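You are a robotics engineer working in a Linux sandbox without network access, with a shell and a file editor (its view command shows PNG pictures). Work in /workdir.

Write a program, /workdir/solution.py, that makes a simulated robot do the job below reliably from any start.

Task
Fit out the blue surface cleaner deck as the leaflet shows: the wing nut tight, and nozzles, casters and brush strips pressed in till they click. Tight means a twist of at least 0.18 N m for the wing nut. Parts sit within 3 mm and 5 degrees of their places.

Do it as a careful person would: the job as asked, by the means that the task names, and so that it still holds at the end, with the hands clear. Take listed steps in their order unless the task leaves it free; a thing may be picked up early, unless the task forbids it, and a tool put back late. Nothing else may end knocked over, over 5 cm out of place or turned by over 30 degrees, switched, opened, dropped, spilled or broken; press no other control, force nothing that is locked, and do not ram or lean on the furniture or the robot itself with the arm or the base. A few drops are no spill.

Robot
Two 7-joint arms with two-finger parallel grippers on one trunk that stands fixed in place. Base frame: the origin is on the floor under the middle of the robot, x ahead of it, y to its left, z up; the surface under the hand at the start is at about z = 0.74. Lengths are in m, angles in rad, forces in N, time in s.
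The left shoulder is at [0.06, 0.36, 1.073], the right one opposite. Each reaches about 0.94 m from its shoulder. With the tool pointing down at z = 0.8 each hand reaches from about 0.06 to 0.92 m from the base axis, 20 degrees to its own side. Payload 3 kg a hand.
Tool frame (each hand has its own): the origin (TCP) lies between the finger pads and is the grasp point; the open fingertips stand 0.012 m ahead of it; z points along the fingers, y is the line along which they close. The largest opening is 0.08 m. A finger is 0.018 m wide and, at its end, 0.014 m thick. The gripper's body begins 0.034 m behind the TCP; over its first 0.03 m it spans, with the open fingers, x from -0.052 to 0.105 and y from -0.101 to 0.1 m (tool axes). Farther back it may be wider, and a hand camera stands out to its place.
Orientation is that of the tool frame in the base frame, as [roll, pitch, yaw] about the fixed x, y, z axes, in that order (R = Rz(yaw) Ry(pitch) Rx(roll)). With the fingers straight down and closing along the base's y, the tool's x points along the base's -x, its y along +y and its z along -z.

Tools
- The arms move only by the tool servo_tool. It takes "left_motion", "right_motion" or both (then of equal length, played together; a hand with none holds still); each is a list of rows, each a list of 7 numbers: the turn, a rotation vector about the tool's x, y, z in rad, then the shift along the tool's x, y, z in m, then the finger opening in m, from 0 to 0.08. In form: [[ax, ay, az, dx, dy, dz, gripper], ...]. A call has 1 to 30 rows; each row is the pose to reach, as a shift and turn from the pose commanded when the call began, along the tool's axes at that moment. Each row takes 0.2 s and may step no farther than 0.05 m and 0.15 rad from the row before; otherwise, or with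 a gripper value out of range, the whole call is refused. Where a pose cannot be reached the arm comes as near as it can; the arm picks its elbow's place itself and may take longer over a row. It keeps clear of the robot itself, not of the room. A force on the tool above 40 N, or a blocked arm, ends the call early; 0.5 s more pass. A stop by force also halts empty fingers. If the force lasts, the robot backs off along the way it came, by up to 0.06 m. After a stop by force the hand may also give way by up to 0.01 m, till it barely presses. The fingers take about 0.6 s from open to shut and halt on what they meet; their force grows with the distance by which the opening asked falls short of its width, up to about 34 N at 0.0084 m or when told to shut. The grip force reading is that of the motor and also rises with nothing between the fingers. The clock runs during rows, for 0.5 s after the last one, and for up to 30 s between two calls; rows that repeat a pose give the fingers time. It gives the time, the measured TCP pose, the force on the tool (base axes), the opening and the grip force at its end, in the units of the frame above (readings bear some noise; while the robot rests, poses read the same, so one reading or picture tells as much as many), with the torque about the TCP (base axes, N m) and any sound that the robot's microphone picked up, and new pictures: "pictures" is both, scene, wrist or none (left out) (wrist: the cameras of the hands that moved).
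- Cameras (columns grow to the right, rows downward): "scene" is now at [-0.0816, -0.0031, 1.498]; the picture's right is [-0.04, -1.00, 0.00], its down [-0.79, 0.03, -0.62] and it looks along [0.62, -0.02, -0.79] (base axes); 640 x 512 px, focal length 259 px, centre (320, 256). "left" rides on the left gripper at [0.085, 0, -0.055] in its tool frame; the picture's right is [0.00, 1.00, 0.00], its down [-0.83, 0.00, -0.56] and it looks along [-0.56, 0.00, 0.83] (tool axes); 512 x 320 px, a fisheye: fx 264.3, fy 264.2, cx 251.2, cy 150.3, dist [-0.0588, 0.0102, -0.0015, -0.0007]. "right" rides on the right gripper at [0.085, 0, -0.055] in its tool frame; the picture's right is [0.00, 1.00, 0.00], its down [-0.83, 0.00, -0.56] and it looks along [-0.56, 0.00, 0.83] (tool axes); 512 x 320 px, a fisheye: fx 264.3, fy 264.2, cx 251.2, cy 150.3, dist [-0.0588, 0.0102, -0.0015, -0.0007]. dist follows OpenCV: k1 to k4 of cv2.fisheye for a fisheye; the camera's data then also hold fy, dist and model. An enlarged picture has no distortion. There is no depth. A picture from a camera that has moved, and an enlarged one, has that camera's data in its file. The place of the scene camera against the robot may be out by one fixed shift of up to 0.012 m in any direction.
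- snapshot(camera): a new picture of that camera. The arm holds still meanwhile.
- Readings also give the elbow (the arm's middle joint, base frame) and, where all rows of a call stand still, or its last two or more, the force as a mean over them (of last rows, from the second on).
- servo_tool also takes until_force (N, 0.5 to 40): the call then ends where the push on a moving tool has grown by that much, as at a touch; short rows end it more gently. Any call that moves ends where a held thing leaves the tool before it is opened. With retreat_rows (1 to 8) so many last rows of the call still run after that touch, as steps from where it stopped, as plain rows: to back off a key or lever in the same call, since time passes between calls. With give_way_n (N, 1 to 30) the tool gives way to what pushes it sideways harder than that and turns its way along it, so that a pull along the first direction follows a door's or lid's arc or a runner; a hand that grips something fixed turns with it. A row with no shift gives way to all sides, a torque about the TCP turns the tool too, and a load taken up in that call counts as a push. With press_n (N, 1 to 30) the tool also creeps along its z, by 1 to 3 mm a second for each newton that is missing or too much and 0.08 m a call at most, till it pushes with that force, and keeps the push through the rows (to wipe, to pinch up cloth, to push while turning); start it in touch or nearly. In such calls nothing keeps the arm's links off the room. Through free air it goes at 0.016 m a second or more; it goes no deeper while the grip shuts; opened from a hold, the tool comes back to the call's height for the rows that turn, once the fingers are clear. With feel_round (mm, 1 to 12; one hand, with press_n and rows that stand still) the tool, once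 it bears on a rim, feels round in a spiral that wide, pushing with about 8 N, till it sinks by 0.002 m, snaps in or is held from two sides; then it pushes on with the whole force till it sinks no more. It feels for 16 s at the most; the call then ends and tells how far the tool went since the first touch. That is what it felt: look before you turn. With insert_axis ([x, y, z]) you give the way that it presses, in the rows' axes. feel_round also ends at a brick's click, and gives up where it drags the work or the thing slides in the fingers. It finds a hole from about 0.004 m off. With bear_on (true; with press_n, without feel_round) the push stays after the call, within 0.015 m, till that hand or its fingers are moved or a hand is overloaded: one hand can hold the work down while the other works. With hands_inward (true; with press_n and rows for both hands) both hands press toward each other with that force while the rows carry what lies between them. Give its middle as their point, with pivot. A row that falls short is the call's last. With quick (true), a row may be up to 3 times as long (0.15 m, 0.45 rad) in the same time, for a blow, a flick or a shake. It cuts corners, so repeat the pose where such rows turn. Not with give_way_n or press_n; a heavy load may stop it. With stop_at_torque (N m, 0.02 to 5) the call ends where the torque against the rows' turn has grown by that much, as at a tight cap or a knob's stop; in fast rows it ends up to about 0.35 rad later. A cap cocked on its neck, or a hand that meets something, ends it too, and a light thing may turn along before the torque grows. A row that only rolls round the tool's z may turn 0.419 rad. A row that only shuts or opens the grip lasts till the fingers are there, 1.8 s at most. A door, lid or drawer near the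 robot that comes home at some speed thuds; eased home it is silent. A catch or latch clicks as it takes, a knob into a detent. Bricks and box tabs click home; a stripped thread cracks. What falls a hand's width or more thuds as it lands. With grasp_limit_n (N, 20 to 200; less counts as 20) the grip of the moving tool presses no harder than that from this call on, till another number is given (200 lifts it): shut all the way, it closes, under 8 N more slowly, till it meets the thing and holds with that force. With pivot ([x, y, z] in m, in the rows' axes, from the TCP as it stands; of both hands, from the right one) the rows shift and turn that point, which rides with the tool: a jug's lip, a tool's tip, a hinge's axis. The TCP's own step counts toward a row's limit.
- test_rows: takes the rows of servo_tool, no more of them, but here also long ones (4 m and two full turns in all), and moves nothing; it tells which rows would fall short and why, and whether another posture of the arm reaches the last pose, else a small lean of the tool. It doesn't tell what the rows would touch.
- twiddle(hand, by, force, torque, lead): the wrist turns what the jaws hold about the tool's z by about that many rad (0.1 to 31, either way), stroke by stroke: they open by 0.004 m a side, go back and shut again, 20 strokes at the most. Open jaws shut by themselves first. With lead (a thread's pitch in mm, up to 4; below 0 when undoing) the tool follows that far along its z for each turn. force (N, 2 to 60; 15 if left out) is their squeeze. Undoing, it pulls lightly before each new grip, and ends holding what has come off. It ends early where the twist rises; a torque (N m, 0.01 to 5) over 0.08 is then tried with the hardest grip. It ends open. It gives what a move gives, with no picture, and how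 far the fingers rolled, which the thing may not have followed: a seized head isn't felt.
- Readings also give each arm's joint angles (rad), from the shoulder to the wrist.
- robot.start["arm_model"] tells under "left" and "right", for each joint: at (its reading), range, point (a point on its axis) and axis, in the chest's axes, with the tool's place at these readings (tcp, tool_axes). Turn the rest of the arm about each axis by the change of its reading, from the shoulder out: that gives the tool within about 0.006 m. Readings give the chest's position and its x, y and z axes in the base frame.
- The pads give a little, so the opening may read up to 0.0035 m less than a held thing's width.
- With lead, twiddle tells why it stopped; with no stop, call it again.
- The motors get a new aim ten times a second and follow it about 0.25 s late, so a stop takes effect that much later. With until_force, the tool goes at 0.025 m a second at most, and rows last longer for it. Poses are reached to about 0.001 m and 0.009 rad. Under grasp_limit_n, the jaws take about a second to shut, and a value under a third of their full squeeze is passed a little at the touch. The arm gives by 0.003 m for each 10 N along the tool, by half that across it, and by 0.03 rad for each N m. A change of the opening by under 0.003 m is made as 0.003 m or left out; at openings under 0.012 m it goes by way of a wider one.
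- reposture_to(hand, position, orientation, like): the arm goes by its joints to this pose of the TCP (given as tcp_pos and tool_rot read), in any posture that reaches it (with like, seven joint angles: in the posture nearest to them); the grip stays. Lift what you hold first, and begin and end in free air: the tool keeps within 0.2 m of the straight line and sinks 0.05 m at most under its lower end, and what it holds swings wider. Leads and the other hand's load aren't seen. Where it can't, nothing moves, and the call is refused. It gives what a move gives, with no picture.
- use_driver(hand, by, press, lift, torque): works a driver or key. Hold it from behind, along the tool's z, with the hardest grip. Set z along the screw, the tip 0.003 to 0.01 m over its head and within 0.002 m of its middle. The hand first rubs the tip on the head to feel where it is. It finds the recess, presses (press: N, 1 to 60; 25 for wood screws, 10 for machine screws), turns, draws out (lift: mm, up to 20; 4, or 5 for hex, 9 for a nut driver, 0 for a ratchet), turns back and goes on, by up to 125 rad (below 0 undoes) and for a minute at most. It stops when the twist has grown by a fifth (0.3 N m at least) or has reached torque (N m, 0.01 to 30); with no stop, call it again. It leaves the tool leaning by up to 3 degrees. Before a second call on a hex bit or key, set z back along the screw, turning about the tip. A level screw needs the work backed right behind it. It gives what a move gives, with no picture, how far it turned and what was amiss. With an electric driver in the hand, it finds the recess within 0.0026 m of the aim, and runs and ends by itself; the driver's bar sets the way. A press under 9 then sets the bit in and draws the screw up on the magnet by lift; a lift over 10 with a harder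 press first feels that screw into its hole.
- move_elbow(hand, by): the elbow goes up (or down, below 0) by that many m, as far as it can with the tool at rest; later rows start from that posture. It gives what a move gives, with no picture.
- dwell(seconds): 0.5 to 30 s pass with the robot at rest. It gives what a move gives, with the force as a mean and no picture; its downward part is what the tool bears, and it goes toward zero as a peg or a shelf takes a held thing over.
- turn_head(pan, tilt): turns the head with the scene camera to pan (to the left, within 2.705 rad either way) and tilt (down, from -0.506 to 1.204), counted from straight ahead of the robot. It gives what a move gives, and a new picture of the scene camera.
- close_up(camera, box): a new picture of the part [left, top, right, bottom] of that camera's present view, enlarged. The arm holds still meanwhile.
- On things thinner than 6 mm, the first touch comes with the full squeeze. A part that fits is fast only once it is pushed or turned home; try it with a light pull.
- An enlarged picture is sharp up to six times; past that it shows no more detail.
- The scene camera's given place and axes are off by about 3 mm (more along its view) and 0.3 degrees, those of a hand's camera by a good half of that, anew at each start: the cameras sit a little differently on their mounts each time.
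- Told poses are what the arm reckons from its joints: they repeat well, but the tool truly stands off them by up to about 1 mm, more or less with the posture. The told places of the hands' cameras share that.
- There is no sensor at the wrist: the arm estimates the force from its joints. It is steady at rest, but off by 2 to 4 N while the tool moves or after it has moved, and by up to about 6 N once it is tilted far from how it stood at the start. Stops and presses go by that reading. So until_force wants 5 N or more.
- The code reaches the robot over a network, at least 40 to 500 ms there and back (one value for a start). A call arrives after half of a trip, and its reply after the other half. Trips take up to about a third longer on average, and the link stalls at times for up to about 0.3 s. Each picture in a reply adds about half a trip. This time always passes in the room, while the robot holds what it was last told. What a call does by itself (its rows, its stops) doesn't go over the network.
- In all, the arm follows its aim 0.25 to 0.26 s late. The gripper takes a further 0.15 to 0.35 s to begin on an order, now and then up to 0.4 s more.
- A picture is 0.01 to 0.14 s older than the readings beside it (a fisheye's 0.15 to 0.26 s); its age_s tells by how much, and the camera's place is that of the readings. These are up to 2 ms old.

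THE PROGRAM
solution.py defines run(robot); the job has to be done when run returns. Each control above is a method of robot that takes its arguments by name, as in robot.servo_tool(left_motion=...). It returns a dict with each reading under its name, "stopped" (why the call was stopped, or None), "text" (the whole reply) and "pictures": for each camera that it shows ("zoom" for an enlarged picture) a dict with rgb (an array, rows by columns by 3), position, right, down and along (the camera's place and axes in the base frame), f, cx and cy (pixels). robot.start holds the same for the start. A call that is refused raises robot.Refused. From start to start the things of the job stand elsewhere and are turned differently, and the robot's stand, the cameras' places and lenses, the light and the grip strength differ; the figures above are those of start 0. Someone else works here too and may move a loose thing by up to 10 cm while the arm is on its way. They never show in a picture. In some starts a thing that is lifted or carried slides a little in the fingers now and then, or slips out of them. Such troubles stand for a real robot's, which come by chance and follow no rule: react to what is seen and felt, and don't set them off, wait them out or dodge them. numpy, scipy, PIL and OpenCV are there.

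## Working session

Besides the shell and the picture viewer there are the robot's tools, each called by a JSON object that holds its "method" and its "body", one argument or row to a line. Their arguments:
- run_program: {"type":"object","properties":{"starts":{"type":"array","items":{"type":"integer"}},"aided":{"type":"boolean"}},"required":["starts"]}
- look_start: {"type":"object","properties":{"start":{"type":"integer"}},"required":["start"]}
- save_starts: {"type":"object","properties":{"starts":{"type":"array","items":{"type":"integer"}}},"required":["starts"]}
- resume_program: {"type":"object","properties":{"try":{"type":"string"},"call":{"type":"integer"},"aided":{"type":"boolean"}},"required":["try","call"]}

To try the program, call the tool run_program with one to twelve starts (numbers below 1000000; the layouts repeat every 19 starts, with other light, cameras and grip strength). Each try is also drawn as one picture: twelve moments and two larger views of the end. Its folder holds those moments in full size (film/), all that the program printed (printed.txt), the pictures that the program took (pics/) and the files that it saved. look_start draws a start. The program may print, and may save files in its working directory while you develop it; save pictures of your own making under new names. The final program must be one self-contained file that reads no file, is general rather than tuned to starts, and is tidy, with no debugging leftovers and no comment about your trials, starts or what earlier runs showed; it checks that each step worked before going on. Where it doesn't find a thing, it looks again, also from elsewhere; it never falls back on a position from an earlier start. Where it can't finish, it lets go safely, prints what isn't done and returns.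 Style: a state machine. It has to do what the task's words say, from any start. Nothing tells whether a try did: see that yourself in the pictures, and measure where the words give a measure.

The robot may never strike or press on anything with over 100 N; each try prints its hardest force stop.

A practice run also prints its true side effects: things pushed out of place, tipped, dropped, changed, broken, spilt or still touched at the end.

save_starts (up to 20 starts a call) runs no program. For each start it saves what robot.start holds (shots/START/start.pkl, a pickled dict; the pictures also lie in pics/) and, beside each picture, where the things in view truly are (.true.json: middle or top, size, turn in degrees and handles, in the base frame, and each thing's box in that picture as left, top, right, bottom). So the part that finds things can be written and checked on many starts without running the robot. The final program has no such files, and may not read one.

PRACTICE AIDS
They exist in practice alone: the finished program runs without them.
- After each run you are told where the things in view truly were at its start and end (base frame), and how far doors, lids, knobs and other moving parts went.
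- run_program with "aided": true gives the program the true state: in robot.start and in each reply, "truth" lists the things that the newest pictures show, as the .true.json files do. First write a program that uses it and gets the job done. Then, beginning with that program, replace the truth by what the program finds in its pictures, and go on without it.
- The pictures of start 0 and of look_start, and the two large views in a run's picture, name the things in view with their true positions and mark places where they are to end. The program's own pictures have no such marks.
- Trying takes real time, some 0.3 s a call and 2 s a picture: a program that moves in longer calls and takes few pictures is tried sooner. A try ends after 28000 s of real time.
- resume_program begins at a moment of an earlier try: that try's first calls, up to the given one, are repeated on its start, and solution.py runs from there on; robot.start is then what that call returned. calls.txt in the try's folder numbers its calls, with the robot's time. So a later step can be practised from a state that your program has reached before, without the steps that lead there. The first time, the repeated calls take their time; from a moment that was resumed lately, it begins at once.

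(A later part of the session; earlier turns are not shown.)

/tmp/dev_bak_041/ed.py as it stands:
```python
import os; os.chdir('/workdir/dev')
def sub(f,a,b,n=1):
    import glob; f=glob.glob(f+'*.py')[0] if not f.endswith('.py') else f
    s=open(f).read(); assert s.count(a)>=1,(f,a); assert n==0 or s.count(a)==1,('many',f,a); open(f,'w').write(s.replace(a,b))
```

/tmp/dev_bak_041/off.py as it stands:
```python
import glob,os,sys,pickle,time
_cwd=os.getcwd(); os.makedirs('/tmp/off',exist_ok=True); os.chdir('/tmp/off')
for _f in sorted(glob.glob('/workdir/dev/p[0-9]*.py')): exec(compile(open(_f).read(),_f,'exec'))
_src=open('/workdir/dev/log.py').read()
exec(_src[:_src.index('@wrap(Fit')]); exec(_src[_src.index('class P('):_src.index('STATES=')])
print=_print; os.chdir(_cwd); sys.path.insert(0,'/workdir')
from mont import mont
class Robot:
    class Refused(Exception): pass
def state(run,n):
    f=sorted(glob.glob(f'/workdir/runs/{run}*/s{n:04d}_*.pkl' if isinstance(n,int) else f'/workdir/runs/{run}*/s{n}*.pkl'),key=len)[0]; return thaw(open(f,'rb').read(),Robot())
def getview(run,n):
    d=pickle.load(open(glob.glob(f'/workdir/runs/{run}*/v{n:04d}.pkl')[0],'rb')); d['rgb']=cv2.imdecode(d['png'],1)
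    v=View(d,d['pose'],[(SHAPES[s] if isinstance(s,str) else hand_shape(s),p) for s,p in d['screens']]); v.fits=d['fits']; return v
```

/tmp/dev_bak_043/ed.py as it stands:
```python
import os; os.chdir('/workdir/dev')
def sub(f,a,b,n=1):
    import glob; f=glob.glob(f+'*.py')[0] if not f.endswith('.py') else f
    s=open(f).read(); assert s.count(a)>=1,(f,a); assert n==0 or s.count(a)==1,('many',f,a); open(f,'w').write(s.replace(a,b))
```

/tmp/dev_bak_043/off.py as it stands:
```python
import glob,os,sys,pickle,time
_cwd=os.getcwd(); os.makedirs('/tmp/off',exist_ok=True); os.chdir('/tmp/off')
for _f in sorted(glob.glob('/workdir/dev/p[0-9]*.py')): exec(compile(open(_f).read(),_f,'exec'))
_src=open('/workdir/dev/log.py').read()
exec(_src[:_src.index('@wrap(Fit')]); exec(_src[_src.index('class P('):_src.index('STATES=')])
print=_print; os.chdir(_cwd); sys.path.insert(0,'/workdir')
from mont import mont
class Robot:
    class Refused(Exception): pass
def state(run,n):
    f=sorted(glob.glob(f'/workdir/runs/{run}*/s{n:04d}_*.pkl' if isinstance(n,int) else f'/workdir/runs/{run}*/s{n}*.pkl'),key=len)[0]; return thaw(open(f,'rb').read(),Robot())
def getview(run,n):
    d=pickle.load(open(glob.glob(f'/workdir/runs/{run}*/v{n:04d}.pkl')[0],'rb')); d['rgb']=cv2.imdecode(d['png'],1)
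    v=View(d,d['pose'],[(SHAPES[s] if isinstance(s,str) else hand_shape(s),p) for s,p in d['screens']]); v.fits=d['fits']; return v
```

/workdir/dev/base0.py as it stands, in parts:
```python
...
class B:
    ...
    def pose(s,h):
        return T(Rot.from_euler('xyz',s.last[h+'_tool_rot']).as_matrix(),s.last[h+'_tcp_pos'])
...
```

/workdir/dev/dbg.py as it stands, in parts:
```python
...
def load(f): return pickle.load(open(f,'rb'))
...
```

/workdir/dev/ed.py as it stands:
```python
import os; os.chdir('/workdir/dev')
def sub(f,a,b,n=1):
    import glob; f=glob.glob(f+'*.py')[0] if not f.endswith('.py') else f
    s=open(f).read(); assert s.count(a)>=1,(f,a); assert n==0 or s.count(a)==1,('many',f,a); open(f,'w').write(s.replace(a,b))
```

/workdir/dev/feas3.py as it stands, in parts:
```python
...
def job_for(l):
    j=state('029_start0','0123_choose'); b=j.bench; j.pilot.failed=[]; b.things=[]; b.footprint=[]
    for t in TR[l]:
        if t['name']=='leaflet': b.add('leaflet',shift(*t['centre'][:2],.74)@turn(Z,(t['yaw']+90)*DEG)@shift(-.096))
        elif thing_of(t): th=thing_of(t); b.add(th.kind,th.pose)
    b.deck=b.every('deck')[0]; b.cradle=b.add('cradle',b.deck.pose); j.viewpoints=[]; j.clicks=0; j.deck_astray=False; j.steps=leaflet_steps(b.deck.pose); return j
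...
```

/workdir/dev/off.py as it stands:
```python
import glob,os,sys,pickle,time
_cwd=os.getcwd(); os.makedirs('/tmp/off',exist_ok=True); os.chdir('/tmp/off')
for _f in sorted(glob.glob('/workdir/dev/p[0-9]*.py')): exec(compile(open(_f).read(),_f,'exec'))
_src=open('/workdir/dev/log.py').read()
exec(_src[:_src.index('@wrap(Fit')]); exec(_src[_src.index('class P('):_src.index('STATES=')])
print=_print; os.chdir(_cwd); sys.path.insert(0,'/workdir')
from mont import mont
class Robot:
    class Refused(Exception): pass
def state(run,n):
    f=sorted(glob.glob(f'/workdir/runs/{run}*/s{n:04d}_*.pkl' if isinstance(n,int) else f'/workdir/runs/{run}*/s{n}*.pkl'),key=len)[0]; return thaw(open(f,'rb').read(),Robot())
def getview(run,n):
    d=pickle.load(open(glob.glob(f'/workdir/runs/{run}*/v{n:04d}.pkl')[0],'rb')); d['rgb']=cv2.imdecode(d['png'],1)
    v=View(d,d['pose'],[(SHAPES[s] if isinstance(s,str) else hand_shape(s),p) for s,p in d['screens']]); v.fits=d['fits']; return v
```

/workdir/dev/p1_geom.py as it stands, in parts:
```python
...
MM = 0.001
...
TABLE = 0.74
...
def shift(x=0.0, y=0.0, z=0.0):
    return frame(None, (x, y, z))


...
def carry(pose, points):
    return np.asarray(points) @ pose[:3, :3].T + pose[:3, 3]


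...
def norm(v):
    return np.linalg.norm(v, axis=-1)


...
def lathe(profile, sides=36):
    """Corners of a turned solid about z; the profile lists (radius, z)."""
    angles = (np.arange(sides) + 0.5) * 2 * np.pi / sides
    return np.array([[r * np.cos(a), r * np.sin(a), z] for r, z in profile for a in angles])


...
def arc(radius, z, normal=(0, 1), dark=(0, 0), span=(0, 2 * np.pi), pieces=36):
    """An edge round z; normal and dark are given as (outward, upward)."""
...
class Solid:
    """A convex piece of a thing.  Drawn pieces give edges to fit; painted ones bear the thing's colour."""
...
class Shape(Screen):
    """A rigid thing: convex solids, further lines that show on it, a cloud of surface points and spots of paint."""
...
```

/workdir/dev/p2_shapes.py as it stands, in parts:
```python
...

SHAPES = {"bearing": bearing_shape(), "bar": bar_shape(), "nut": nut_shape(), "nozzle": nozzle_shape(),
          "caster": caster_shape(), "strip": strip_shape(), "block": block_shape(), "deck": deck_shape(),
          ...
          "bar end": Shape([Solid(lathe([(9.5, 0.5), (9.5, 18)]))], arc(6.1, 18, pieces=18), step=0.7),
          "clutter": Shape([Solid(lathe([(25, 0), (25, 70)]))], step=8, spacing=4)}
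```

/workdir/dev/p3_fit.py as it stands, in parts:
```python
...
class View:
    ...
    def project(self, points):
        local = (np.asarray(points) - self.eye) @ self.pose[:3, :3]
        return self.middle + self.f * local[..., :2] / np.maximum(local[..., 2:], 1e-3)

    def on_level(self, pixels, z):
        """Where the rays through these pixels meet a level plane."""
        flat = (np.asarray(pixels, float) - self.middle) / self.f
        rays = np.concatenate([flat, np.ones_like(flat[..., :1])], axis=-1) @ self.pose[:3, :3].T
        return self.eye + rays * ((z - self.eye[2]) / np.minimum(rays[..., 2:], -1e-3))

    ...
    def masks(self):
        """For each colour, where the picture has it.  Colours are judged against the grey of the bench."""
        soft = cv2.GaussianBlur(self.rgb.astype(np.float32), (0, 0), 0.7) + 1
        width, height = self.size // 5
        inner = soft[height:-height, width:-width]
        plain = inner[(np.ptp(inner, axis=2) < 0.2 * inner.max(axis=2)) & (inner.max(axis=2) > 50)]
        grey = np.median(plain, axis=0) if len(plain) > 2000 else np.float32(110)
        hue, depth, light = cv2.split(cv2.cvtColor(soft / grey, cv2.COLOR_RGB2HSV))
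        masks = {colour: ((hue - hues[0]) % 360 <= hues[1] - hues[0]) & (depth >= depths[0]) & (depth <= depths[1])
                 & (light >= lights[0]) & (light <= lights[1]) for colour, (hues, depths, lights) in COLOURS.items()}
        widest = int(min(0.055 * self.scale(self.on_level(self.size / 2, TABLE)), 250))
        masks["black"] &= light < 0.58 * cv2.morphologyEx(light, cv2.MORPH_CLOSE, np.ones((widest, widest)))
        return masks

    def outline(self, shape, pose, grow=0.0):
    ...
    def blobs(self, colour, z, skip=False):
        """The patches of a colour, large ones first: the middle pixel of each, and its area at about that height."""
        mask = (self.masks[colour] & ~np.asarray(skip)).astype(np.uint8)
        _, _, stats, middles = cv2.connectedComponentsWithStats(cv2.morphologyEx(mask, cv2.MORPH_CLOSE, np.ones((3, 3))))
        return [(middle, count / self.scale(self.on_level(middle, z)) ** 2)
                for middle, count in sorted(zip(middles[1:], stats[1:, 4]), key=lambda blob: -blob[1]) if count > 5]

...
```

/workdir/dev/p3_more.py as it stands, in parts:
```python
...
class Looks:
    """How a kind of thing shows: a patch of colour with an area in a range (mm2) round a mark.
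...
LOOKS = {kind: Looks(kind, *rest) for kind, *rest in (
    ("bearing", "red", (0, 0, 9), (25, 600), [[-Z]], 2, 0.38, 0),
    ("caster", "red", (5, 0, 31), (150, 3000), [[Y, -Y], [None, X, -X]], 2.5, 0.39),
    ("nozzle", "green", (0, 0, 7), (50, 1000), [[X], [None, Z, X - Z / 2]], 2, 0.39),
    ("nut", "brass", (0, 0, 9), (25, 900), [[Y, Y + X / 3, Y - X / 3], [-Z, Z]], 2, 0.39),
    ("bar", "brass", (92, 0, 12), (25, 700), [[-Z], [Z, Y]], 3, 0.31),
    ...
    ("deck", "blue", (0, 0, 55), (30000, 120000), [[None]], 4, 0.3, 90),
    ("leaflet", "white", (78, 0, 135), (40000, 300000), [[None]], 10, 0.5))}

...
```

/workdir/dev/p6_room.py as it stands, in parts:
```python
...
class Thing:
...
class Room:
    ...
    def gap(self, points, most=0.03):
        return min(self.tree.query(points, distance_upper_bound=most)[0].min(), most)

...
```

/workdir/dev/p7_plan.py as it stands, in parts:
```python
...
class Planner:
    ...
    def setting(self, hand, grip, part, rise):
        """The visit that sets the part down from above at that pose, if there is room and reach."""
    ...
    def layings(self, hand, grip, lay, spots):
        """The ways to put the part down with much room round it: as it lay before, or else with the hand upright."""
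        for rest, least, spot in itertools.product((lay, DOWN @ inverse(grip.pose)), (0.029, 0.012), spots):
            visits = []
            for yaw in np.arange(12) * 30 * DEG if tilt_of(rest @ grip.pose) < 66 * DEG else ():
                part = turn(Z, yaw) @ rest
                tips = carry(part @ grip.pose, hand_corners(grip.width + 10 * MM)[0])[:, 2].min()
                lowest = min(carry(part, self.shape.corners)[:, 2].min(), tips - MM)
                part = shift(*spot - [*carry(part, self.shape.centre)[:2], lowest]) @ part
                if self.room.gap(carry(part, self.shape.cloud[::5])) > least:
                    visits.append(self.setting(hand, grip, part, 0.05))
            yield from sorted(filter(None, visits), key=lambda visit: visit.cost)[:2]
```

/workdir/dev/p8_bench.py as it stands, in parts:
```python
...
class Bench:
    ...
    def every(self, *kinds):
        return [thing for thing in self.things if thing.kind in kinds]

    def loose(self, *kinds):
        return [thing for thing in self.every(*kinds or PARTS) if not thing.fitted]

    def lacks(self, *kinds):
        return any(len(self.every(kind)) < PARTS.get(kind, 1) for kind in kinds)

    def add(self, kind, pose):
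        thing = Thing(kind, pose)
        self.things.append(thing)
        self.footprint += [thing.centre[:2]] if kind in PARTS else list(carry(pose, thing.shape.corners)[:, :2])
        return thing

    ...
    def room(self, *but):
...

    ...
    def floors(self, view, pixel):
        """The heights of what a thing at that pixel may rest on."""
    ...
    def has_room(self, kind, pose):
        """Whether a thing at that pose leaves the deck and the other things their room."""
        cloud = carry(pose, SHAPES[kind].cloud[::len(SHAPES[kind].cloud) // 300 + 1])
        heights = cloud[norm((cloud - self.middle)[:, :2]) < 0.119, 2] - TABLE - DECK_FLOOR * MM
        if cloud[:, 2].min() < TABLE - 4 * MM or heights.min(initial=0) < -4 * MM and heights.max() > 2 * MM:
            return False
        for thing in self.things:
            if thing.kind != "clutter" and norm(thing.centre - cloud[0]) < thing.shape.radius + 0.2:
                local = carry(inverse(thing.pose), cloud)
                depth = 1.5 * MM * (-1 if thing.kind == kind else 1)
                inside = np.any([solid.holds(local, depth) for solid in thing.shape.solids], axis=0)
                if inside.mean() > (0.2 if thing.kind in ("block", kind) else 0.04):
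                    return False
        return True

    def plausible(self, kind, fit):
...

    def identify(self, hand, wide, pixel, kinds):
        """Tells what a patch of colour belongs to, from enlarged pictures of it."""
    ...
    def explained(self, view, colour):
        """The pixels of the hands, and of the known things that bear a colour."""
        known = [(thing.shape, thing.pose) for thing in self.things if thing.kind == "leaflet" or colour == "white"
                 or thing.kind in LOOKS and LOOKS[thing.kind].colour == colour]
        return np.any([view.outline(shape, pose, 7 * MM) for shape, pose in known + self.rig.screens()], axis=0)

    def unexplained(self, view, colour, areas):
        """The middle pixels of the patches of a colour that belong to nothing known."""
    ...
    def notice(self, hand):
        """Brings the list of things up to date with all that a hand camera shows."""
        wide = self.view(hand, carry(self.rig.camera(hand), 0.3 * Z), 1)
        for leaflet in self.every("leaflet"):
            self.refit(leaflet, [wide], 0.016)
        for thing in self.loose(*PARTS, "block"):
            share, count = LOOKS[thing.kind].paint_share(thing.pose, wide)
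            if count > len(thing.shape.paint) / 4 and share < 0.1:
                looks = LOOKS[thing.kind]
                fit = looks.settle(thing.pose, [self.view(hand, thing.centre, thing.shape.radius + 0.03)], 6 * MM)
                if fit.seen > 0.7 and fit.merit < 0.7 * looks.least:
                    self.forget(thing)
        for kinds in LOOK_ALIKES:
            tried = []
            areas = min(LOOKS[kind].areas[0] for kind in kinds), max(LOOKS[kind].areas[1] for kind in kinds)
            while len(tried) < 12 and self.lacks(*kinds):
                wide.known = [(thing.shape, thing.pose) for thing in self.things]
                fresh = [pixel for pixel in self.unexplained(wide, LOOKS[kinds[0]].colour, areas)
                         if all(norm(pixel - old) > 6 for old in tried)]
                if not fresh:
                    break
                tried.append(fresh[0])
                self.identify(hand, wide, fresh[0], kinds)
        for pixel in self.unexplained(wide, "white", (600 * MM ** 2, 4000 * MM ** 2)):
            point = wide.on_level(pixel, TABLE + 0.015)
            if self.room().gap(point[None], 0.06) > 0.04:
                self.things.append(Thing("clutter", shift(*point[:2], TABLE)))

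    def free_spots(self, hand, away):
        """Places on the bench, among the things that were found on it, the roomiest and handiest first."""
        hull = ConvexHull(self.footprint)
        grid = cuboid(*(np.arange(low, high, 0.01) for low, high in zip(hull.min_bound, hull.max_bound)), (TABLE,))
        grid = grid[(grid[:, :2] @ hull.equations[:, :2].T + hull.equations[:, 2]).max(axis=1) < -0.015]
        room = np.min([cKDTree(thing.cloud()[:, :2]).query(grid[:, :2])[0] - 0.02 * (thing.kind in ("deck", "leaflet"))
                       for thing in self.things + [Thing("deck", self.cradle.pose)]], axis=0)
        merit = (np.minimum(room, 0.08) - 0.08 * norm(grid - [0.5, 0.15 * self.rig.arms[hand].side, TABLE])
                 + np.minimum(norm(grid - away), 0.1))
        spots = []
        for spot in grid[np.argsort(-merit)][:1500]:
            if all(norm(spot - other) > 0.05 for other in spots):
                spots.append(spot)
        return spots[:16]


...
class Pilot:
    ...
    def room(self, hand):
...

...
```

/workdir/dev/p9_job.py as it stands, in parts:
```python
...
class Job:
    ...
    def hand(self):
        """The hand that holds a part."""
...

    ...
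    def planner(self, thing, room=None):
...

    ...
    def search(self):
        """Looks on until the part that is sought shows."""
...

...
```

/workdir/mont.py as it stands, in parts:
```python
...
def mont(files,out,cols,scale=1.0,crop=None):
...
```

```bash
cd /workdir/dev; python - <<'E'
from ed import *
sub('p2','''          "clutter": Shape([Solid(lathe([(25, 0), (25, 70)]))], step=8, spacing=4)}''','''          "stand": stand_shape()}''')
sub('p2','''SHAPES = {"bearing"''','''def stand_shape():
    """A white foot with a steel pin in it, which belongs to another kit on the bench."""
    foot = Solid(lathe([(24, 0), (24, 14.5)]), painted=True)
    return Shape([foot], step=2, spacing=4, bulk=[foot, Solid(lathe([(9, 0), (9, 80)]))])


SHAPES = {"bearing"''')
sub('p3_fit','''        return masks
''','''        masks["bright"] = masks["white"] & (light > 1.3 * cv2.morphologyEx(light, cv2.MORPH_OPEN, np.ones((widest, widest))))
        return masks
''')
sub('p3_more','''    ("leaflet", "white",''','''    ("stand", "bright", (0, 0, 14), (250, 2600), [[None]], 3, 0.55, 0),
    ("leaflet", "white",''')
sub('p8','''thing.kind != "clutter" and ''','')
sub('p8','''colour == "white"''','''colour == "bright"''')
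sub('p8','''        for pixel in self.unexplained(wide, "white", (600 * MM ** 2, 4000 * MM ** 2)):
            point = wide.on_level(pixel, TABLE + 0.015)
            if self.room().gap(point[None], 0.06) > 0.04:
                self.things.append(Thing("clutter", shift(*point[:2], TABLE)))
''','''        for pixel in self.unexplained(wide, "bright", LOOKS["stand"].areas):
            self.try_bright(hand, wide, pixel)

    def try_bright(self, hand, wide, pixel):
        """Tells whether a bright patch is the stand, or the bearing, whose thin red ring may not show from afar."""
        if self.lacks("stand"):
            fit = LOOKS["stand"].search(wide, pixel, [TABLE], 0.012)
            if self.plausible("stand", fit):
                self.add("stand", fit.pose)
        if self.lacks("bearing") and LOOKS["bearing"].search(wide, pixel, self.floors(wide, pixel), 0.008).score > 0.4:
            self.identify(hand, wide, pixel, ("bearing",))
''')
E
cd ..; grep -n clutter dev/*.py | head; cat > /tmp/a.py <<'E'
exec(open('/workdir/dev/off.py').read())
SHAPES['clutter']=SHAPES['stand']
runs=sorted(set(os.path.dirname(f) for f in glob.glob('/workdir/runs/04[239]*/s*_next_step.pkl')))
for r in runs:
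    run=os.path.basename(r)
    job=state(run,'*_next_step')
    b=job.bench; deck=b.middle; nv=0; t0=time.time()
    bear=[t.centre for t in b.every('bearing')]
    b.things=[t for t in b.things if t.kind in('deck','cradle','leaflet')]
    st=[];fs=[];be=[];fb=[];nb=0
    for f in sorted(glob.glob(f'{r}/v*.pkl'))[:60]:
        n=int(f[-8:-4]); d=pickle.load(open(f,'rb'))
        if not(d['f']<330 and d['pose'][2,3]<1.3): continue
        v=getview(run,n); nv+=1
        b.rig.screens=lambda: v.screens
        for px in b.unexplained(v,'bright',LOOKS['stand'].areas):
            nb+=1
            f=LOOKS['stand'].search(v,px,[TABLE],0.012)
            (st if norm(f.pose[:2,3]-deck[:2]-[-0.037,0.533])<0.02 else fs).append(round(float(f.merit),2))
            f=LOOKS['bearing'].search(v,px,b.floors(v,px),0.008)
            (be if bear and norm(f.pose[:2,3]-bear[0][:2])<0.02 else fb).append(round(float(f.score),2))
    print(run,nv,nb,int(time.time()-t0),'stand',st,'false',sorted(fs)[-3:],'bearing',be,'false',sorted(fb)[-3:])
E
python /tmp/a.py
```

```text
042_start12 13 34 8 stand [0.86] false [0.3, 0.32, 0.33] bearing [] false [0.34, 0.4, 0.42]
042_start16 12 34 7 stand [0.87] false [0.28, 0.3, 0.32] bearing [] false [0.27, 0.3, 0.31]
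042_start17 14 40 9 stand [0.85] false [0.33, 0.35, 0.36] bearing [] false [0.32, 0.35, 0.39]
042_start3 7 28 6 stand [0.83, 0.79] false [0.3, 0.31, 0.33] bearing [0.68] false [0.34, 0.63, 0.95]
043_start12 16 42 10 stand [0.87, 0.86] false [0.34, 0.36, 0.37] bearing [] false [0.39, 0.4, 1.0]
043_start16 11 30 6 stand [0.85, 0.88] false [0.25, 0.26, 0.28] bearing [] false [0.29, 0.31, 0.36]
043_start17 13 28 7 stand [0.86] false [0.3, 0.31, 0.34] bearing [] false [0.33, 0.35, 0.62]
043_start3 8 38 9 stand [0.86] false [0.35, 0.43, 0.44] bearing [0.89, 0.14] false [0.3, 0.32, 0.36]
049_start19 12 32 8 stand [0.88] false [0.31, 0.33, 0.36] bearing [] false [0.79, 0.82, 0.97]
049_start21 19 60 14 stand [0.87, 0.86] false [0.38, 0.4, 0.44] bearing [] false [0.87, 0.88, 0.89]
049_start23 16 48 11 stand [0.5, 0.86] false [0.29, 0.34, 0.35] bearing [] false [0.78, 0.82, 0.84]
049_start24 17 65 15 stand [0.46, 0.87] false [0.35, 0.37, 0.39] bearing [] false [0.75, 0.75, 0.85]
049_start25 17 46 10 stand [0.86, 0.91] false [0.28, 0.35, 0.35] bearing [] false [0.31, 0.37, 0.47]
049_start26 10 39 9 stand [0.53] false [0.36, 0.37, 0.37] bearing [] false [0.68, 0.75, 1.0]
```

```bash
cd /workdir; cat > /tmp/a.py <<'E'
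exec(open('/workdir/dev/off.py').read())
SHAPES['clutter']=SHAPES['stand']
ims=[]
for run in ('049_start26','049_start24','049_start23'):
    r='/workdir/runs/'+run
    job=state(run,'*_next_step'); deck=job.bench.middle
    for f in sorted(glob.glob(f'{r}/v*.pkl'))[:70]:
        n=int(f[-8:-4]); d=pickle.load(open(f,'rb'))
        if not(d['f']<330 and d['pose'][2,3]<1.3): continue
        v=getview(run,n); p=np.int32(v.project(deck+[-0.037,0.533,0.014]))
        if np.all(p>-10) and np.all(p<522):
            fit=LOOKS['stand'].search(v,v.project(deck+[-0.037,0.533,0.014]),[TABLE],0.012)
            print(run,n,p,round(fit.merit,2),round(fit.score,2),round(fit.seen,2),[int(a/MM**2) for q,a in v.blobs('bright',TABLE+0.015) if norm(q-p)<25])
            im=v.rgb[...,::-1].copy(); cs,_=cv2.findContours(np.uint8(v.masks['bright']),cv2.RETR_LIST,cv2.CHAIN_APPROX_NONE); cv2.drawContours(im,cs,-1,(255,0,255),1)
            im=cv2.copyMakeBorder(im,60,60,60,60,0)[p[1]+10:p[1]+110,p[0]+10:p[0]+110]
            ims.append(cv2.resize(im,None,fx=2,fy=2,interpolation=cv2.INTER_CUBIC))
mont(ims,'/workdir/v/a.png',6)
E
python /tmp/a.py
```

```text
049_start26 48 [188 119] 0.88 0.88 1.0 [1974, 61]
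049_start26 85 [271 378] 0.0 0.0 0.0 [54]
049_start26 94 [274 484] 0.0 0.0 0.0 []
049_start24 46 [ 8 33] 0.89 0.93 0.73 [2795]
049_start24 52 [130 172] 0.46 0.46 1.0 [1902, 63]
049_start24 72 [386 314] 0.02 0.25 0.07 [307, 143]
049_start24 113 [11 37] 0.86 0.91 0.79 [2861]
049_start24 116 [130 173] 0.47 0.47 1.0 [1851, 61]
049_start24 135 [387 315] 0.0 0.0 0.0 [335, 130]
049_start23 46 [105 247] 0.51 0.51 1.0 [1886, 69]
049_start23 65 [341 372] 0.0 0.0 0.03 [325, 176, 102, 122]
049_start23 116 [106 247] 0.58 0.58 1.0 [1871, 63]
049_start23 135 [341 372] 0.0 0.0 0.0 [296, 140, 91]
```

View /workdir/v/a.png

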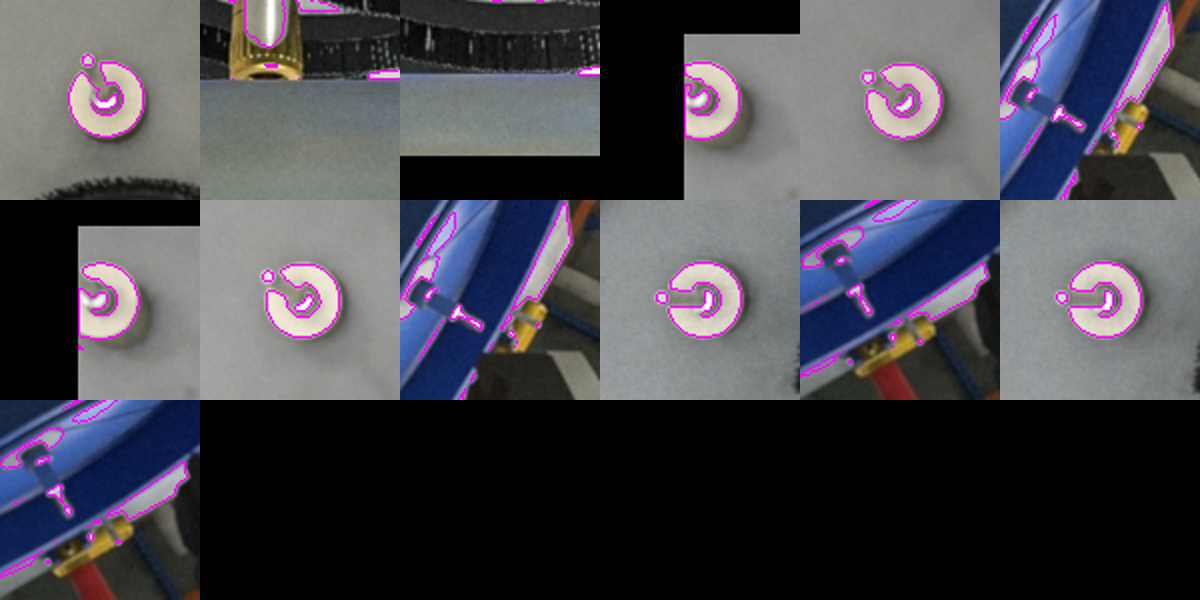

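```bash
cd /workdir; cat > /tmp/a.py <<'E'
exec(open('/workdir/dev/off.py').read())
SHAPES['clutter']=SHAPES['stand']
for g in (1.5,2,2.5,3):
  L=Looks("stand", "bright", (0, 0, 14), (250, 3200), [[None]], g, 0.55, 0); out=[]
  for run,ns in (('049_start26',[48]),('049_start24',[46,52,116]),('049_start23',[46,116])):
    deck=state(run,'*_next_step').bench.middle
    for n in ns:
        v=getview(run,n); p=v.project(deck+[-0.037,0.533,0.014])
        q=min((q for q,a in v.blobs('bright',TABLE+0.015) if a>500e-6),key=lambda q:norm(q-p))
        fit=L.search(v,q,[TABLE],0.012); out.append((round(float(fit.merit),2),*np.round(1000*(fit.pose[:2,3]-deck[:2])).astype(int).tolist()))
  print(g,out)
E
python /tmp/a.py
```

```text
1.5 [(0.52, -37, 539), (0.87, -36, 534), (0.45, -39, 538), (0.46, -38, 539), (0.5, -38, 537), (0.55, -38, 538)]
2 [(0.5, -37, 539), (0.87, -36, 534), (0.46, -39, 538), (0.46, -38, 539), (0.5, -37, 537), (0.58, -38, 538)]
2.5 [(0.52, -37, 539), (0.87, -36, 534), (0.46, -38, 538), (0.46, -38, 539), (0.5, -38, 537), (0.57, -38, 538)]
3 [(0.53, -37, 539), (0.88, -36, 534), (0.46, -39, 538), (0.87, -35, 533), (0.5, -38, 537), (0.86, -35, 532)]
```

```bash
cd /workdir/dev; python - <<'E'
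from ed import *
sub('p2','''    foot = Solid(lathe([(24, 0), (24, 14.5)]), painted=True)
    return Shape([foot], step=2, spacing=4, bulk=[foot, Solid(lathe([(9, 0), (9, 80)]))])''','''    foot = Solid(lathe([(24, 0), (24, 14.5)]), painted=True, drawn=False)
    return Shape([foot], arc(24, 14.5), step=2, spacing=4, bulk=[foot, Solid(lathe([(9, 0), (9, 80)]))])''')
sub('p3_more','(250, 2600), [[None]], 3, 0.55, 0)','(250, 3200), [[None]], 3, 0.65, 0)')
E
cd ..; python /tmp/a.py | tail -1;  cat > /tmp/b.py <<'E'
exec(open('/workdir/dev/off.py').read())
SHAPES['clutter']=SHAPES['stand']
runs=sorted(set(os.path.dirname(f) for f in glob.glob('/workdir/runs/04[239]*/s*_next_step.pkl')))
for r in runs:
    run=os.path.basename(r)
    job=state(run,'*_next_step')
    b=job.bench; deck=b.middle; nv=0; t0=time.time()
    b.things=[t for t in b.things if t.kind in('deck','cradle','leaflet')]
    st=[];fs=[]
    for f in sorted(glob.glob(f'{r}/v*.pkl'))[:90]:
        n=int(f[-8:-4]); d=pickle.load(open(f,'rb'))
        if not(d['f']<330 and d['pose'][2,3]<1.3): continue
        v=getview(run,n); nv+=1
        b.rig.screens=lambda: v.screens
        for px in b.unexplained(v,'bright',LOOKS['stand'].areas):
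            f=LOOKS['stand'].search(v,px,[TABLE],0.012)
            if b.has_room('stand',f.pose): (st if norm(f.pose[:2,3]-deck[:2]-[-0.037,0.533])<0.02 else fs).append(round(float(f.merit),2))
    print(run,'stand',st,'false',sorted(fs)[-3:])
E
python /tmp/b.py
```

```text
3 [(0.94, -34, 534), (0.95, -36, 534), (0.97, -36, 533), (0.97, -35, 534), (0.96, -35, 532), (0.94, -35, 532)]
042_start12 stand [0.96, 0.93] false [0.39, 0.47, 0.47]
042_start16 stand [0.93, 0.91] false [0.32, 0.33, 0.35]
042_start17 stand [0.94, 0.94] false [0.44, 0.45, 0.49]
042_start3 stand [0.91, 0.92, 0.88] false [0.33, 0.37, 0.38]
043_start12 stand [0.92, 0.94] false [0.37, 0.4, 0.41]
043_start16 stand [0.91, 0.94] false [0.28, 0.3, 0.35]
043_start17 stand [0.93, 0.94] false [0.37, 0.38, 0.4]
043_start3 stand [0.94] false [0.45, 0.46, 0.49]
049_start19 stand [0.92, 0.94] false [0.33, 0.34, 0.48]
049_start21 stand [0.94, 0.96, 0.96, 0.96] false [0.4, 0.44, 0.57]
049_start23 stand [0.96, 0.94] false [0.38, 0.43, 0.46]
049_start24 stand [0.95, 0.97, 0.95, 0.97] false [0.35, 0.36, 0.39]
049_start25 stand [0.92, 0.93] false [0.31, 0.33, 0.33]
049_start26 stand [0.94] false [0.38, 0.44, 0.49]
```

```bash
cd /workdir/dev; python - <<'E'
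from ed import *
sub('p3_more','[[None]], 3, 0.65, 0)','[[None]], 3, 0.7, 0)')
E
cat feas3.py; cat p6_room.py | sed -n 1,110p
```

```text
exec(open('/workdir/dev/off.py').read()); exec(open('/workdir/dev/truthworld.py').read())
TR=pickle.load(open('/workdir/dev/truths.pkl','rb'))
def job_for(l):
    j=state('029_start0','0123_choose'); b=j.bench; j.pilot.failed=[]; b.things=[]; b.footprint=[]
    for t in TR[l]:
        if t['name']=='leaflet': b.add('leaflet',shift(*t['centre'][:2],.74)@turn(Z,(t['yaw']+90)*DEG)@shift(-.096))
        elif thing_of(t): th=thing_of(t); b.add(th.kind,th.pose)
    b.deck=b.every('deck')[0]; b.cradle=b.add('cradle',b.deck.pose); j.viewpoints=[]; j.clicks=0; j.deck_astray=False; j.steps=leaflet_steps(b.deck.pose); return j
def fit(j,t): t.pose=j.host(j.step).pose@j.step.seat; t.fitted=True; j.step.thing=t
if __name__=='__main__' and len(sys.argv)>1 and sys.argv[1]!='x':
  for l in map(int,sys.argv[1:]):
    j=job_for(l); out=[]; t0=time.time()
    for j.step in j.steps:
        j.pilot.failed=[]; t1=time.time(); T0=j.bench.loose(j.step.kind)[0]; s=j.choose()
        if s.__name__=='pick':
            o=j.planner(j.thing).onward(j.visit.hand,j.visit.grip); out.append('%s%s%.0f'%(j.step.kind[:3],'H' if isinstance(o,Handover) else 'S',o.cost+j.visit.cost))
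        elif s.__name__=='lift_deck': out.append('LIFT')
        else:
            try: s=j.make_room()
            except Setback: j.bench.things.append(T0)
            if s.__name__=='pick': out.append('%s[aside %s %.0f lean %.0f]'%(j.step.kind.upper(),j.thing.kind,j.visit.cost,j.visit.grip.lean/DEG))
            else: out.append(j.step.kind.upper()+'!!'); j.thing=j.bench.loose(j.step.kind)[0]
        if time.time()-t1>10: out[-1]+='(%.0fs)'%(time.time()-t1)
        fit(j,j.thing if j.thing.kind==j.step.kind else T0)
    print(l,*out,'%.0fs'%(time.time()-t0),flush=True)


# ---------------------------------------------------------------- keeping clear of things

# Boxes in the tool frame, in mm: x from, to; y from, to; z from, to; the margin to keep.  The hand is the
# same on both sides of y = 0.  The first three are a finger, whose y counts from the face of its pad.
HAND_BOXES = MM * np.array([(-9, 9, 0, 14.5, -6.2, 12.2, 0.9), (-10, 10, 0, 21, -15, -6, 1.5),
                            (-10.5, 10.5, 0, 26.5, -35, -15, 1.5), (-21, 21, 0, 101, -110, -34, 4),
                            (-32, 32, 0, 101, -110, -70, 5), (-53, -20, 0, 17, -100, -44, 5),
                            (76, 99, 0, 13, -85, -50, 5), (95, 112, 0, 13, -85, -60, 5),
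                            (20, 90, 0, 13, -100, -72, 5), (-62, 62, 0, 62, -155, -107, 8),
                            (-48, 48, 0, 48, -250, -107, 8)])
MARGINS = HAND_BOXES[:, 6]
LINK_RADIUS = 0.075


def tilt_of(tool):
    return np.arccos(np.clip(-tool[2, 2], -1, 1))


def hand_boxes(opening, shut=None):
    """Low and high corners of the hand's boxes; the fingers fill their way from opening to shut."""
    low, high = HAND_BOXES[:, 0:6:2].copy(), HAND_BOXES[:, 1:6:2].copy()
    low[:3, 1] += (opening if shut is None else shut) / 2
    high[:3, 1] += opening / 2
    return low, high


def hand_corners(opening):
    low, high = hand_boxes(opening)
    picks = cuboid((0, 1), (0, 1), (0, 1))
    corners = low[:, None] + picks * (high - low)[:, None]
    return np.concatenate([corners, corners * [1, -1, 1]], axis=1)


@functools.lru_cache(maxsize=64)
def hand_cloud(opening_mm):
    """Points on the hand's surface, in the tool frame."""
    clouds = []
    for k, (low, high) in enumerate(zip(*hand_boxes(opening_mm * MM))):
        counts = ((high - low) / (3 * MM if k < 3 else 9 * MM)).astype(int) + 2
        grid = cuboid(*(np.linspace(a, b, n) for a, b, n in zip(low, high, counts)))
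        clouds.append(grid[np.any((grid == low) | (grid == high), axis=1)])
    cloud = np.concatenate(clouds)
    return np.concatenate([cloud, cloud * [1, -1, 1]])


def hand_gaps(local, opening, shut=None):
    """For each of the hand's boxes, the distance of the nearest of these points of the tool frame; inside, below 0."""
    local = local[(np.abs(local[:, 0] - 0.025) < 0.11) & (np.abs(local[:, 1]) < 0.125) & (local[:, 2] < 0.035)]
    if not len(local):
        return np.full(len(HAND_BOXES), 0.03)
    local = np.column_stack([local[:, 0], np.abs(local[:, 1]), local[:, 2]]).T.astype(np.float32)
    low, high = (corner.astype(np.float32)[..., None] for corner in hand_boxes(opening, shut))
    low[3:, 1] = -1
    beyond = np.maximum(low - local, local - high)
    outside = np.maximum(beyond, 0)
    return (np.sqrt(np.sum(outside * outside, axis=1)) + np.minimum(beyond.max(axis=1), 0)).min(axis=1)


def hand_shape(opening):
    """The fingers as they hide things from a camera."""
    outline = [(0, 12.2), (13, 12.2), (15, -6), (26.5, -24), (26.5, -36), (0, -36)]
    fingers = [[(x, side * (y + opening / MM / 2), z) for x in (-9.6, 9.6) for y, z in outline] for side in (-1, 1)]
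    body = cuboid((-21, 21), (-101, 101), (-110, -35))
    return Screen([Solid(corners) for corners in fingers + [body]])


def link_points(arm, joints):
    """Middles of balls that cover an arm from its shoulder to its wrist."""
    points = arm.chain(joints)[0][..., [1, 2, 3, 5, 6], :]
    shares = np.array([0.25, 0.5, 0.75, 1.0])[:, None, None]
    between = points[..., None, :-1, :] * (1 - shares) + points[..., None, 1:, :] * shares
    return between.reshape(*points.shape[:-2], -1, 3)


class Thing:
    def __init__(self, kind, pose):
        self.kind, self.shape, self.pose, self.fitted = kind, SHAPES[kind], pose, False

    @property
    def centre(self):
        return carry(self.pose, self.shape.centre)

    def cloud(self):
        return carry(self.pose, self.shape.cloud)


class Room:
    """What a hand, its load and its arm have to keep clear of."""

    def __init__(self, table, clouds):
        self.table = table
        self.cloud = np.concatenate([np.empty((0, 3)), *clouds])
        self.tree, self.columns = cKDTree(self.cloud), self.cloud.T.astype(np.float32)

    def hand_room(self, tool, opening, shut=None):
        """The least distance between the hand and anything, less the margins."""
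        lowest = (hand_corners(opening) @ tool[2, :3]).min(axis=1) + tool[2, 3] - self.table
        back = inverse(tool).astype(np.float32)
        gaps = hand_gaps((back[:3, :3] @ self.columns + back[:3, 3:]).T, opening, shut)
        return (np.minimum(gaps, lowest + 2 * MM * (np.arange(len(gaps)) == 0)) - MARGINS).min()

    def gap(self, points, most=0.03):
        return min(self.tree.query(points, distance_upper_bound=most)[0].min(), most)

    def arm_clear(self, arm, joints):
        balls = link_points(arm, joints)
        near = self.tree.query(balls, distance_upper_bound=LINK_RADIUS)[0] < LINK_RADIUS
        return ~(near | (balls[..., 2] < self.table + LINK_RADIUS + 0.01)).any(axis=-1)
```

```bash
cd /workdir; cat > /tmp/a.py <<'E'
import sys; sys.argv=['x','x']
exec(open('/workdir/dev/feas3.py').read())
SHAPES['clutter']=SHAPES['stand']
import inspect
src=open('/workdir/dev/p8_bench.py').read()
for l in range(19):
    j=job_for(l); j.step=j.steps[1]; b=j.bench
    b.add('stand',shift(*(b.middle+[-0.036,0.533,0])))
    out=[]
    for kind in ('bar','strip','caster'):
        t=b.loose(kind)[0]
        picks=j.planner(t).picks(t.pose)
        if not picks: out.append(kind+' nopick'); continue
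        v=picks[0]; b.things.remove(t); t0=time.time()
        spots=b.free_spots(v.hand,t.pose[:3,3])
        lay=list(itertools.islice(j.planner(t).layings(v.hand,v.grip,t.pose,spots),12))
        room=b.room()
        out.append(f"{kind} {v.hand[0]} {len(lay)} gap {[int(1000*room.gap(carry(x.part,t.shape.cloud))) for x in lay[:1]]} {time.time()-t0:.0f}s")
        b.things.append(t)
    print(l,out,flush=True)
E
python /tmp/a.py
```

```text
0 ['bar r 12 gap [30] 1s', 'strip r 12 gap [30] 1s', 'caster r 12 gap [30] 1s']
1 ['bar r 12 gap [13] 1s', 'strip l 12 gap [30] 1s', 'caster r 12 gap [29] 1s']
2 ['bar r 12 gap [30] 1s', 'strip nopick', 'caster r 12 gap [30] 1s']
3 ['bar r 12 gap [30] 1s', 'strip nopick', 'caster nopick']
4 ['bar r 4 gap [21] 1s', 'strip nopick', 'caster r 12 gap [20] 2s']
5 ['bar r 12 gap [30] 1s', 'strip nopick', 'caster r 12 gap [30] 1s']
6 ['bar r 1 gap [13] 1s', 'strip nopick', 'caster r 11 gap [30] 3s']
7 ['bar r 12 gap [30] 1s', 'strip r 12 gap [30] 1s', 'caster r 12 gap [30] 1s']
8 ['bar r 12 gap [24] 1s', 'strip nopick', 'caster r 12 gap [30] 1s']
9 ['bar r 8 gap [11] 1s', 'strip nopick', 'caster r 12 gap [30] 1s']
10 ['bar r 12 gap [26] 1s', 'strip r 12 gap [30] 1s', 'caster r 12 gap [30] 1s']
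11 ['bar r 8 gap [23] 2s', 'strip l 12 gap [30] 1s', 'caster r 12 gap [30] 2s']
12 ['bar r 12 gap [30] 1s', 'strip nopick', 'caster l 12 gap [30] 1s']
13 ['bar r 8 gap [30] 1s', 'strip nopick', 'caster r 12 gap [30] 1s']
14 ['bar r 7 gap [18] 1s', 'strip r 12 gap [30] 1s', 'caster l 12 gap [30] 1s']
15 ['bar r 12 gap [30] 1s', 'strip nopick', 'caster l 12 gap [30] 1s']
16 ['bar r 12 gap [30] 1s', 'strip nopick', 'caster r 12 gap [30] 1s']
17 ['bar r 12 gap [30] 1s', 'strip nopick', 'caster l 12 gap [30] 2s']
18 ['bar r 12 gap [30] 1s', 'strip nopick', 'caster r 12 gap [30] 1s']
```

```bash
cd /workdir/dev; python - <<'E'
from ed import *
sub('p8','''        for spot in grid[np.argsort(-merit)][:1500]:
            if all(norm(spot - other) > 0.05 for other in spots):
                spots.append(spot)
        return spots[:16]''','''        for spot in grid[np.argsort(-merit)]:
            if len(spots) < 80 and all(norm(spot - other) > (0.05 if len(spots) < 16 else 0.025) for other in spots):
                spots.append(spot)
        return spots''')
sub('p7','''        """The ways to put the part down with much room round it: as it lay before, or else with the hand upright."""
''','''        """The ways to put the part down with much room round it: as it lay before, or else with the hand upright.

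        The last of them is to put it back where it lay.
        """
''')
sub('p7','''            yield from sorted(filter(None, visits), key=lambda visit: visit.cost)[:2]''','''            yield from sorted(filter(None, visits), key=lambda visit: visit.cost)[:2]
        yield from filter(None, [self.setting(hand, grip, lay, 0.05)])''')
E
cd ..; python /tmp/a.py | cut -c1-130; grep -n "def norm" -A4 dev/p1_geom.py
```

```text
0 ['bar r 12 gap [30] 1s', 'strip r 12 gap [30] 1s', 'caster r 12 gap [30] 1s']
1 ['bar r 12 gap [13] 2s', 'strip l 12 gap [30] 1s', 'caster r 12 gap [29] 1s']
2 ['bar r 12 gap [30] 2s', 'strip nopick', 'caster r 12 gap [30] 1s']
3 ['bar r 12 gap [30] 2s', 'strip nopick', 'caster nopick']
4 ['bar r 9 gap [21] 4s', 'strip nopick', 'caster r 12 gap [20] 2s']
5 ['bar r 12 gap [30] 2s', 'strip nopick', 'caster r 12 gap [30] 1s']
6 ['bar r 2 gap [13] 4s', 'strip nopick', 'caster r 12 gap [30] 4s']
7 ['bar r 12 gap [30] 1s', 'strip r 12 gap [30] 1s', 'caster r 12 gap [30] 1s']
8 ['bar r 12 gap [24] 3s', 'strip nopick', 'caster r 12 gap [30] 2s']
9 ['bar r 9 gap [11] 4s', 'strip nopick', 'caster r 12 gap [30] 2s']
10 ['bar r 12 gap [26] 2s', 'strip r 12 gap [30] 1s', 'caster r 12 gap [30] 1s']
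11 ['bar r 12 gap [30] 2s', 'strip l 12 gap [30] 1s', 'caster r 12 gap [30] 4s']
12 ['bar r 12 gap [30] 2s', 'strip nopick', 'caster l 12 gap [30] 1s']
13 ['bar r 12 gap [30] 4s', 'strip nopick', 'caster r 12 gap [30] 3s']
14 ['bar r 10 gap [18] 5s', 'strip r 12 gap [30] 1s', 'caster l 12 gap [30] 1s']
15 ['bar r 12 gap [30] 2s', 'strip nopick', 'caster l 12 gap [30] 1s']
16 ['bar r 12 gap [30] 1s', 'strip nopick', 'caster r 12 gap [30] 1s']
17 ['bar r 12 gap [30] 2s', 'strip nopick', 'caster l 12 gap [30] 2s']
18 ['bar r 12 gap [30] 1s', 'strip nopick', 'caster r 12 gap [30] 1s']
72:def norm(v):
73-    return np.linalg.norm(v, axis=-1)
74-
75-
76-def unit(v):
```

```bash
cd /workdir; grep -H "no clear way" runs/04[2-9]*/log.txt | cut -c1-120; cat dev/p5_rig.py | sed -n 1,156p
```

```text
runs/045_start16/log.txt: 372   596 ## pick: the right arm finds no clear way
runs/049_start19/log.txt:  51   163 ## pick: the right arm finds no clear way
runs/049_start23/log.txt: 220   651 ## lay_down: the right arm finds no clear way
runs/049_start26/log.txt: 616  1580 ## pick: the left arm finds no clear way


# ---------------------------------------------------------------- the robot's controls, in terms of poses

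OPEN = 0.08


class Setback(Exception):
    """Something went otherwise than planned."""


def fisheye_pixel(picture, local):
    """Where a hand camera shows a point that is given in its own axes."""
    off = np.arctan2(norm(local[:2]), local[2])
    bent = off * (1 + sum(k * off ** (2 * n + 2) for n, k in enumerate(picture["dist"])))
    return np.array([picture["cx"], picture["cy"]]) + picture["f"] * bent * unit(local[:2])


def pad_shape():
    """The edges of the open finger pads that face the hand camera."""
    pad = (line((8.9, 9.5, -5.7), (8.9, 9.5, 9), X, -Y) + line((8.9, 2, -6.2), (8.9, 8.5, -6.2), X, -Z)
           + line((-8.9, 2, -6.2), (-8.9, 6.5, -6.2), -Z, X))
    lines = [edge * [1, side, 1] for edge in moved(shift(y=OPEN / MM / 2), pad) for side in (1, -1)]
    return Shape([Solid(cuboid((-9, 9), (-1, 1), (-6, 12)), drawn=False, hides=False)], lines, step=0.5)


class Load:
    """A thing in a hand: the grip, and the width that the fingers read when they took it."""

    def __init__(self, thing, grip, width):
        self.thing, self.grip, self.width = thing, grip, width


class Rig:
    def __init__(self, robot):
        self.robot, self.reading = robot, dict(robot.start)
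        self.lenses = robot.start["pictures"]
        self.arms = {hand: Arm(robot.start, hand) for hand in HANDS}
        self.opening = {hand: OPEN for hand in HANDS}
        self.mount = {hand: inverse(self.tool(hand)) @ camera_pose(self.lenses[hand]) for hand in HANDS}
        self.loads, self.clicks = {}, 0

    def call(self, control, **arguments):
        reply = getattr(self.robot, control)(**arguments)
        self.reading.update(reply)
        self.clicks += any(word in line for line in reply["text"].splitlines() if "heard" in line
                           for word in ("snap", "click"))
        for hand in self.emptied():
            raise Setback(f"the {self.loads[hand].thing.kind} has slipped out of the {hand} hand")
        return reply

    def emptied(self):
        """The hands that have lost their loads."""
        return [hand for hand, load in self.loads.items() if self.width(hand) < min(load.width / 2, 4 * MM)]

    def tool(self, hand):
        return frame(Rotation.from_euler("xyz", self.reading[hand + "_tool_rot"]).as_matrix(),
                     self.reading[hand + "_tcp_pos"])

    def joints(self, hand):
        return np.array(self.reading[hand + "_joint angles"])

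    def width(self, hand):
        return self.reading[hand + "_grip_width"]

    def load_pose(self, hand):
        return self.tool(hand) @ inverse(self.loads[hand].grip.pose)

    def clouds(self, hand):
        """Points on a hand and its load."""
        clouds = [carry(self.tool(hand), hand_cloud(round(self.width(hand) / MM)))]
        return clouds + [carry(self.load_pose(hand), load.thing.shape.cloud) for who, load in self.loads.items() if who == hand]

    def screens(self):
        """The hands and their loads, as they hide things from a camera."""
        return ([(hand_shape(self.width(hand)), self.tool(hand)) for hand in HANDS]
                + [(close_looks(load.thing.kind).shape, self.load_pose(hand)) for hand, load in self.loads.items()])

    def play(self, hand, poses, openings=None, **options):
        """One row for each of these poses."""
        steps = inverse(self.tool(hand)) @ np.array(poses)
        openings = np.clip(np.broadcast_to(self.opening[hand] if openings is None else openings, len(steps)), 0, OPEN)
        self.opening[hand] = openings[-1]
        rows = np.column_stack([rotvec_of(steps), steps[:, :3, 3], openings])
        return self.call("servo_tool", **{hand + "_motion": rows.tolist()}, **options)

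    def glide(self, hand, *goals, step=0.04, rest=1, opening=None, **options):
        """Moves the tool along straight lines through these poses.  Only a touch that is asked for may stop it."""
        path = [self.tool(hand)]
        for goal in goals:
            start = path[-1]
            distance, angle = gap_between(start, goal)
            count = int(max(distance / step, angle / min(0.13, 8 * step))) + 1
            path += [blend(start, goal, (k + 1) / count) for k in range(count)]
        path = path[1:] + path[-1:] * rest
        for first in range(0, len(path), 30):
            if self.play(hand, path[first:first + 30], opening, **options)["stopped"]:
                break
        if not options and 2.5 * MM < gap_between(self.tool(hand), goals[-1])[0] < 0.02:
            self.play(hand, [blend(self.tool(hand), goals[-1], share) for share in (0.5, 1, 1)])
        distance, angle = gap_between(self.tool(hand), goals[-1])
        if not options and (distance > 8 * MM or angle > 5 * DEG):
            raise Setback(f"the {hand} hand did not get where it was sent")
        return distance

    def stay(self, hand, rows=1, opening=None, **options):
        """Rows that stand still: to work the fingers, or to press."""
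        return self.play(hand, [self.tool(hand)] * rows, opening, **options)

    def swing_to(self, hand, pose, joints, most=1.5):
        """Goes to the pose by the joints, in pieces in which none of them turns by more than most."""
        start = self.joints(hand)
        count = int(np.abs(joints - start).max() / most) + 1
        for k in range(1, count + 1):
            like = start + (joints - start) * k / count
            goal = pose if k == count else self.arms[hand].chain(like)[2]
            try:
                reply = self.call("reposture_to", hand=hand, position=goal[:3, 3].tolist(), like=like.tolist(),
                                  orientation=Rotation.from_matrix(goal[:3, :3]).as_euler("xyz").tolist())
            except self.robot.Refused:
                if most > 0.5:
                    return self.swing_to(hand, pose, joints, most / 2)
                self.glide(hand, goal)
            else:
                if reply["stopped"]:
                    raise Setback(f"the {hand} arm was stopped on its way")

    def enlarge(self, camera, middle, half):
        """An enlarged part of a camera's picture."""
        size = np.array(self.lenses[camera]["rgb"].shape[1::-1])
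        half = np.minimum(half, size / 2)
        middle = np.clip(middle, half, size - half)
        box = np.round([*(middle - half), *(middle + half)]).astype(int).tolist()
        return self.call("close_up", camera=camera, box=box)["pictures"]["zoom"]

    def camera(self, hand):
        return self.tool(hand) @ self.mount[hand]

    def look(self, hand, point, radius):
        """A view of all within that radius of the point."""
        camera, lens = self.camera(hand), self.lenses[hand]
        local = carry(inverse(camera), point)
        half = np.clip(lens["f"] * np.arctan(radius / norm(local)), 30, 165)
        return View(self.enlarge(hand, fisheye_pixel(lens, local), np.array([half, 0.625 * half])), camera)

    def calibrate(self, hand):
        """Finds how the hand camera truly sits, from where it shows the open finger pads."""
        views = []
        for side in (-1, 1):
            local = carry(inverse(self.mount[hand]), [0, side * (OPEN / 2 + 4 * MM), 0])
            picture = dict(self.enlarge(hand, fisheye_pixel(self.lenses[hand], local), np.array([45, 45])))
            rgb = np.asarray(picture["rgb"], float)
            picture["rgb"] = 3 * np.minimum(rgb, 2.2 * np.percentile(rgb.mean(axis=2), 6) + 15)
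            views.append(View(picture, self.mount[hand]))
        fit = Fit(pad_shape(), np.eye(4), views, [3 * MM] * 6, (7, 4, 2, 1, 0.5))
        self.mount[hand] = inverse(fit.pose) @ self.mount[hand]
```

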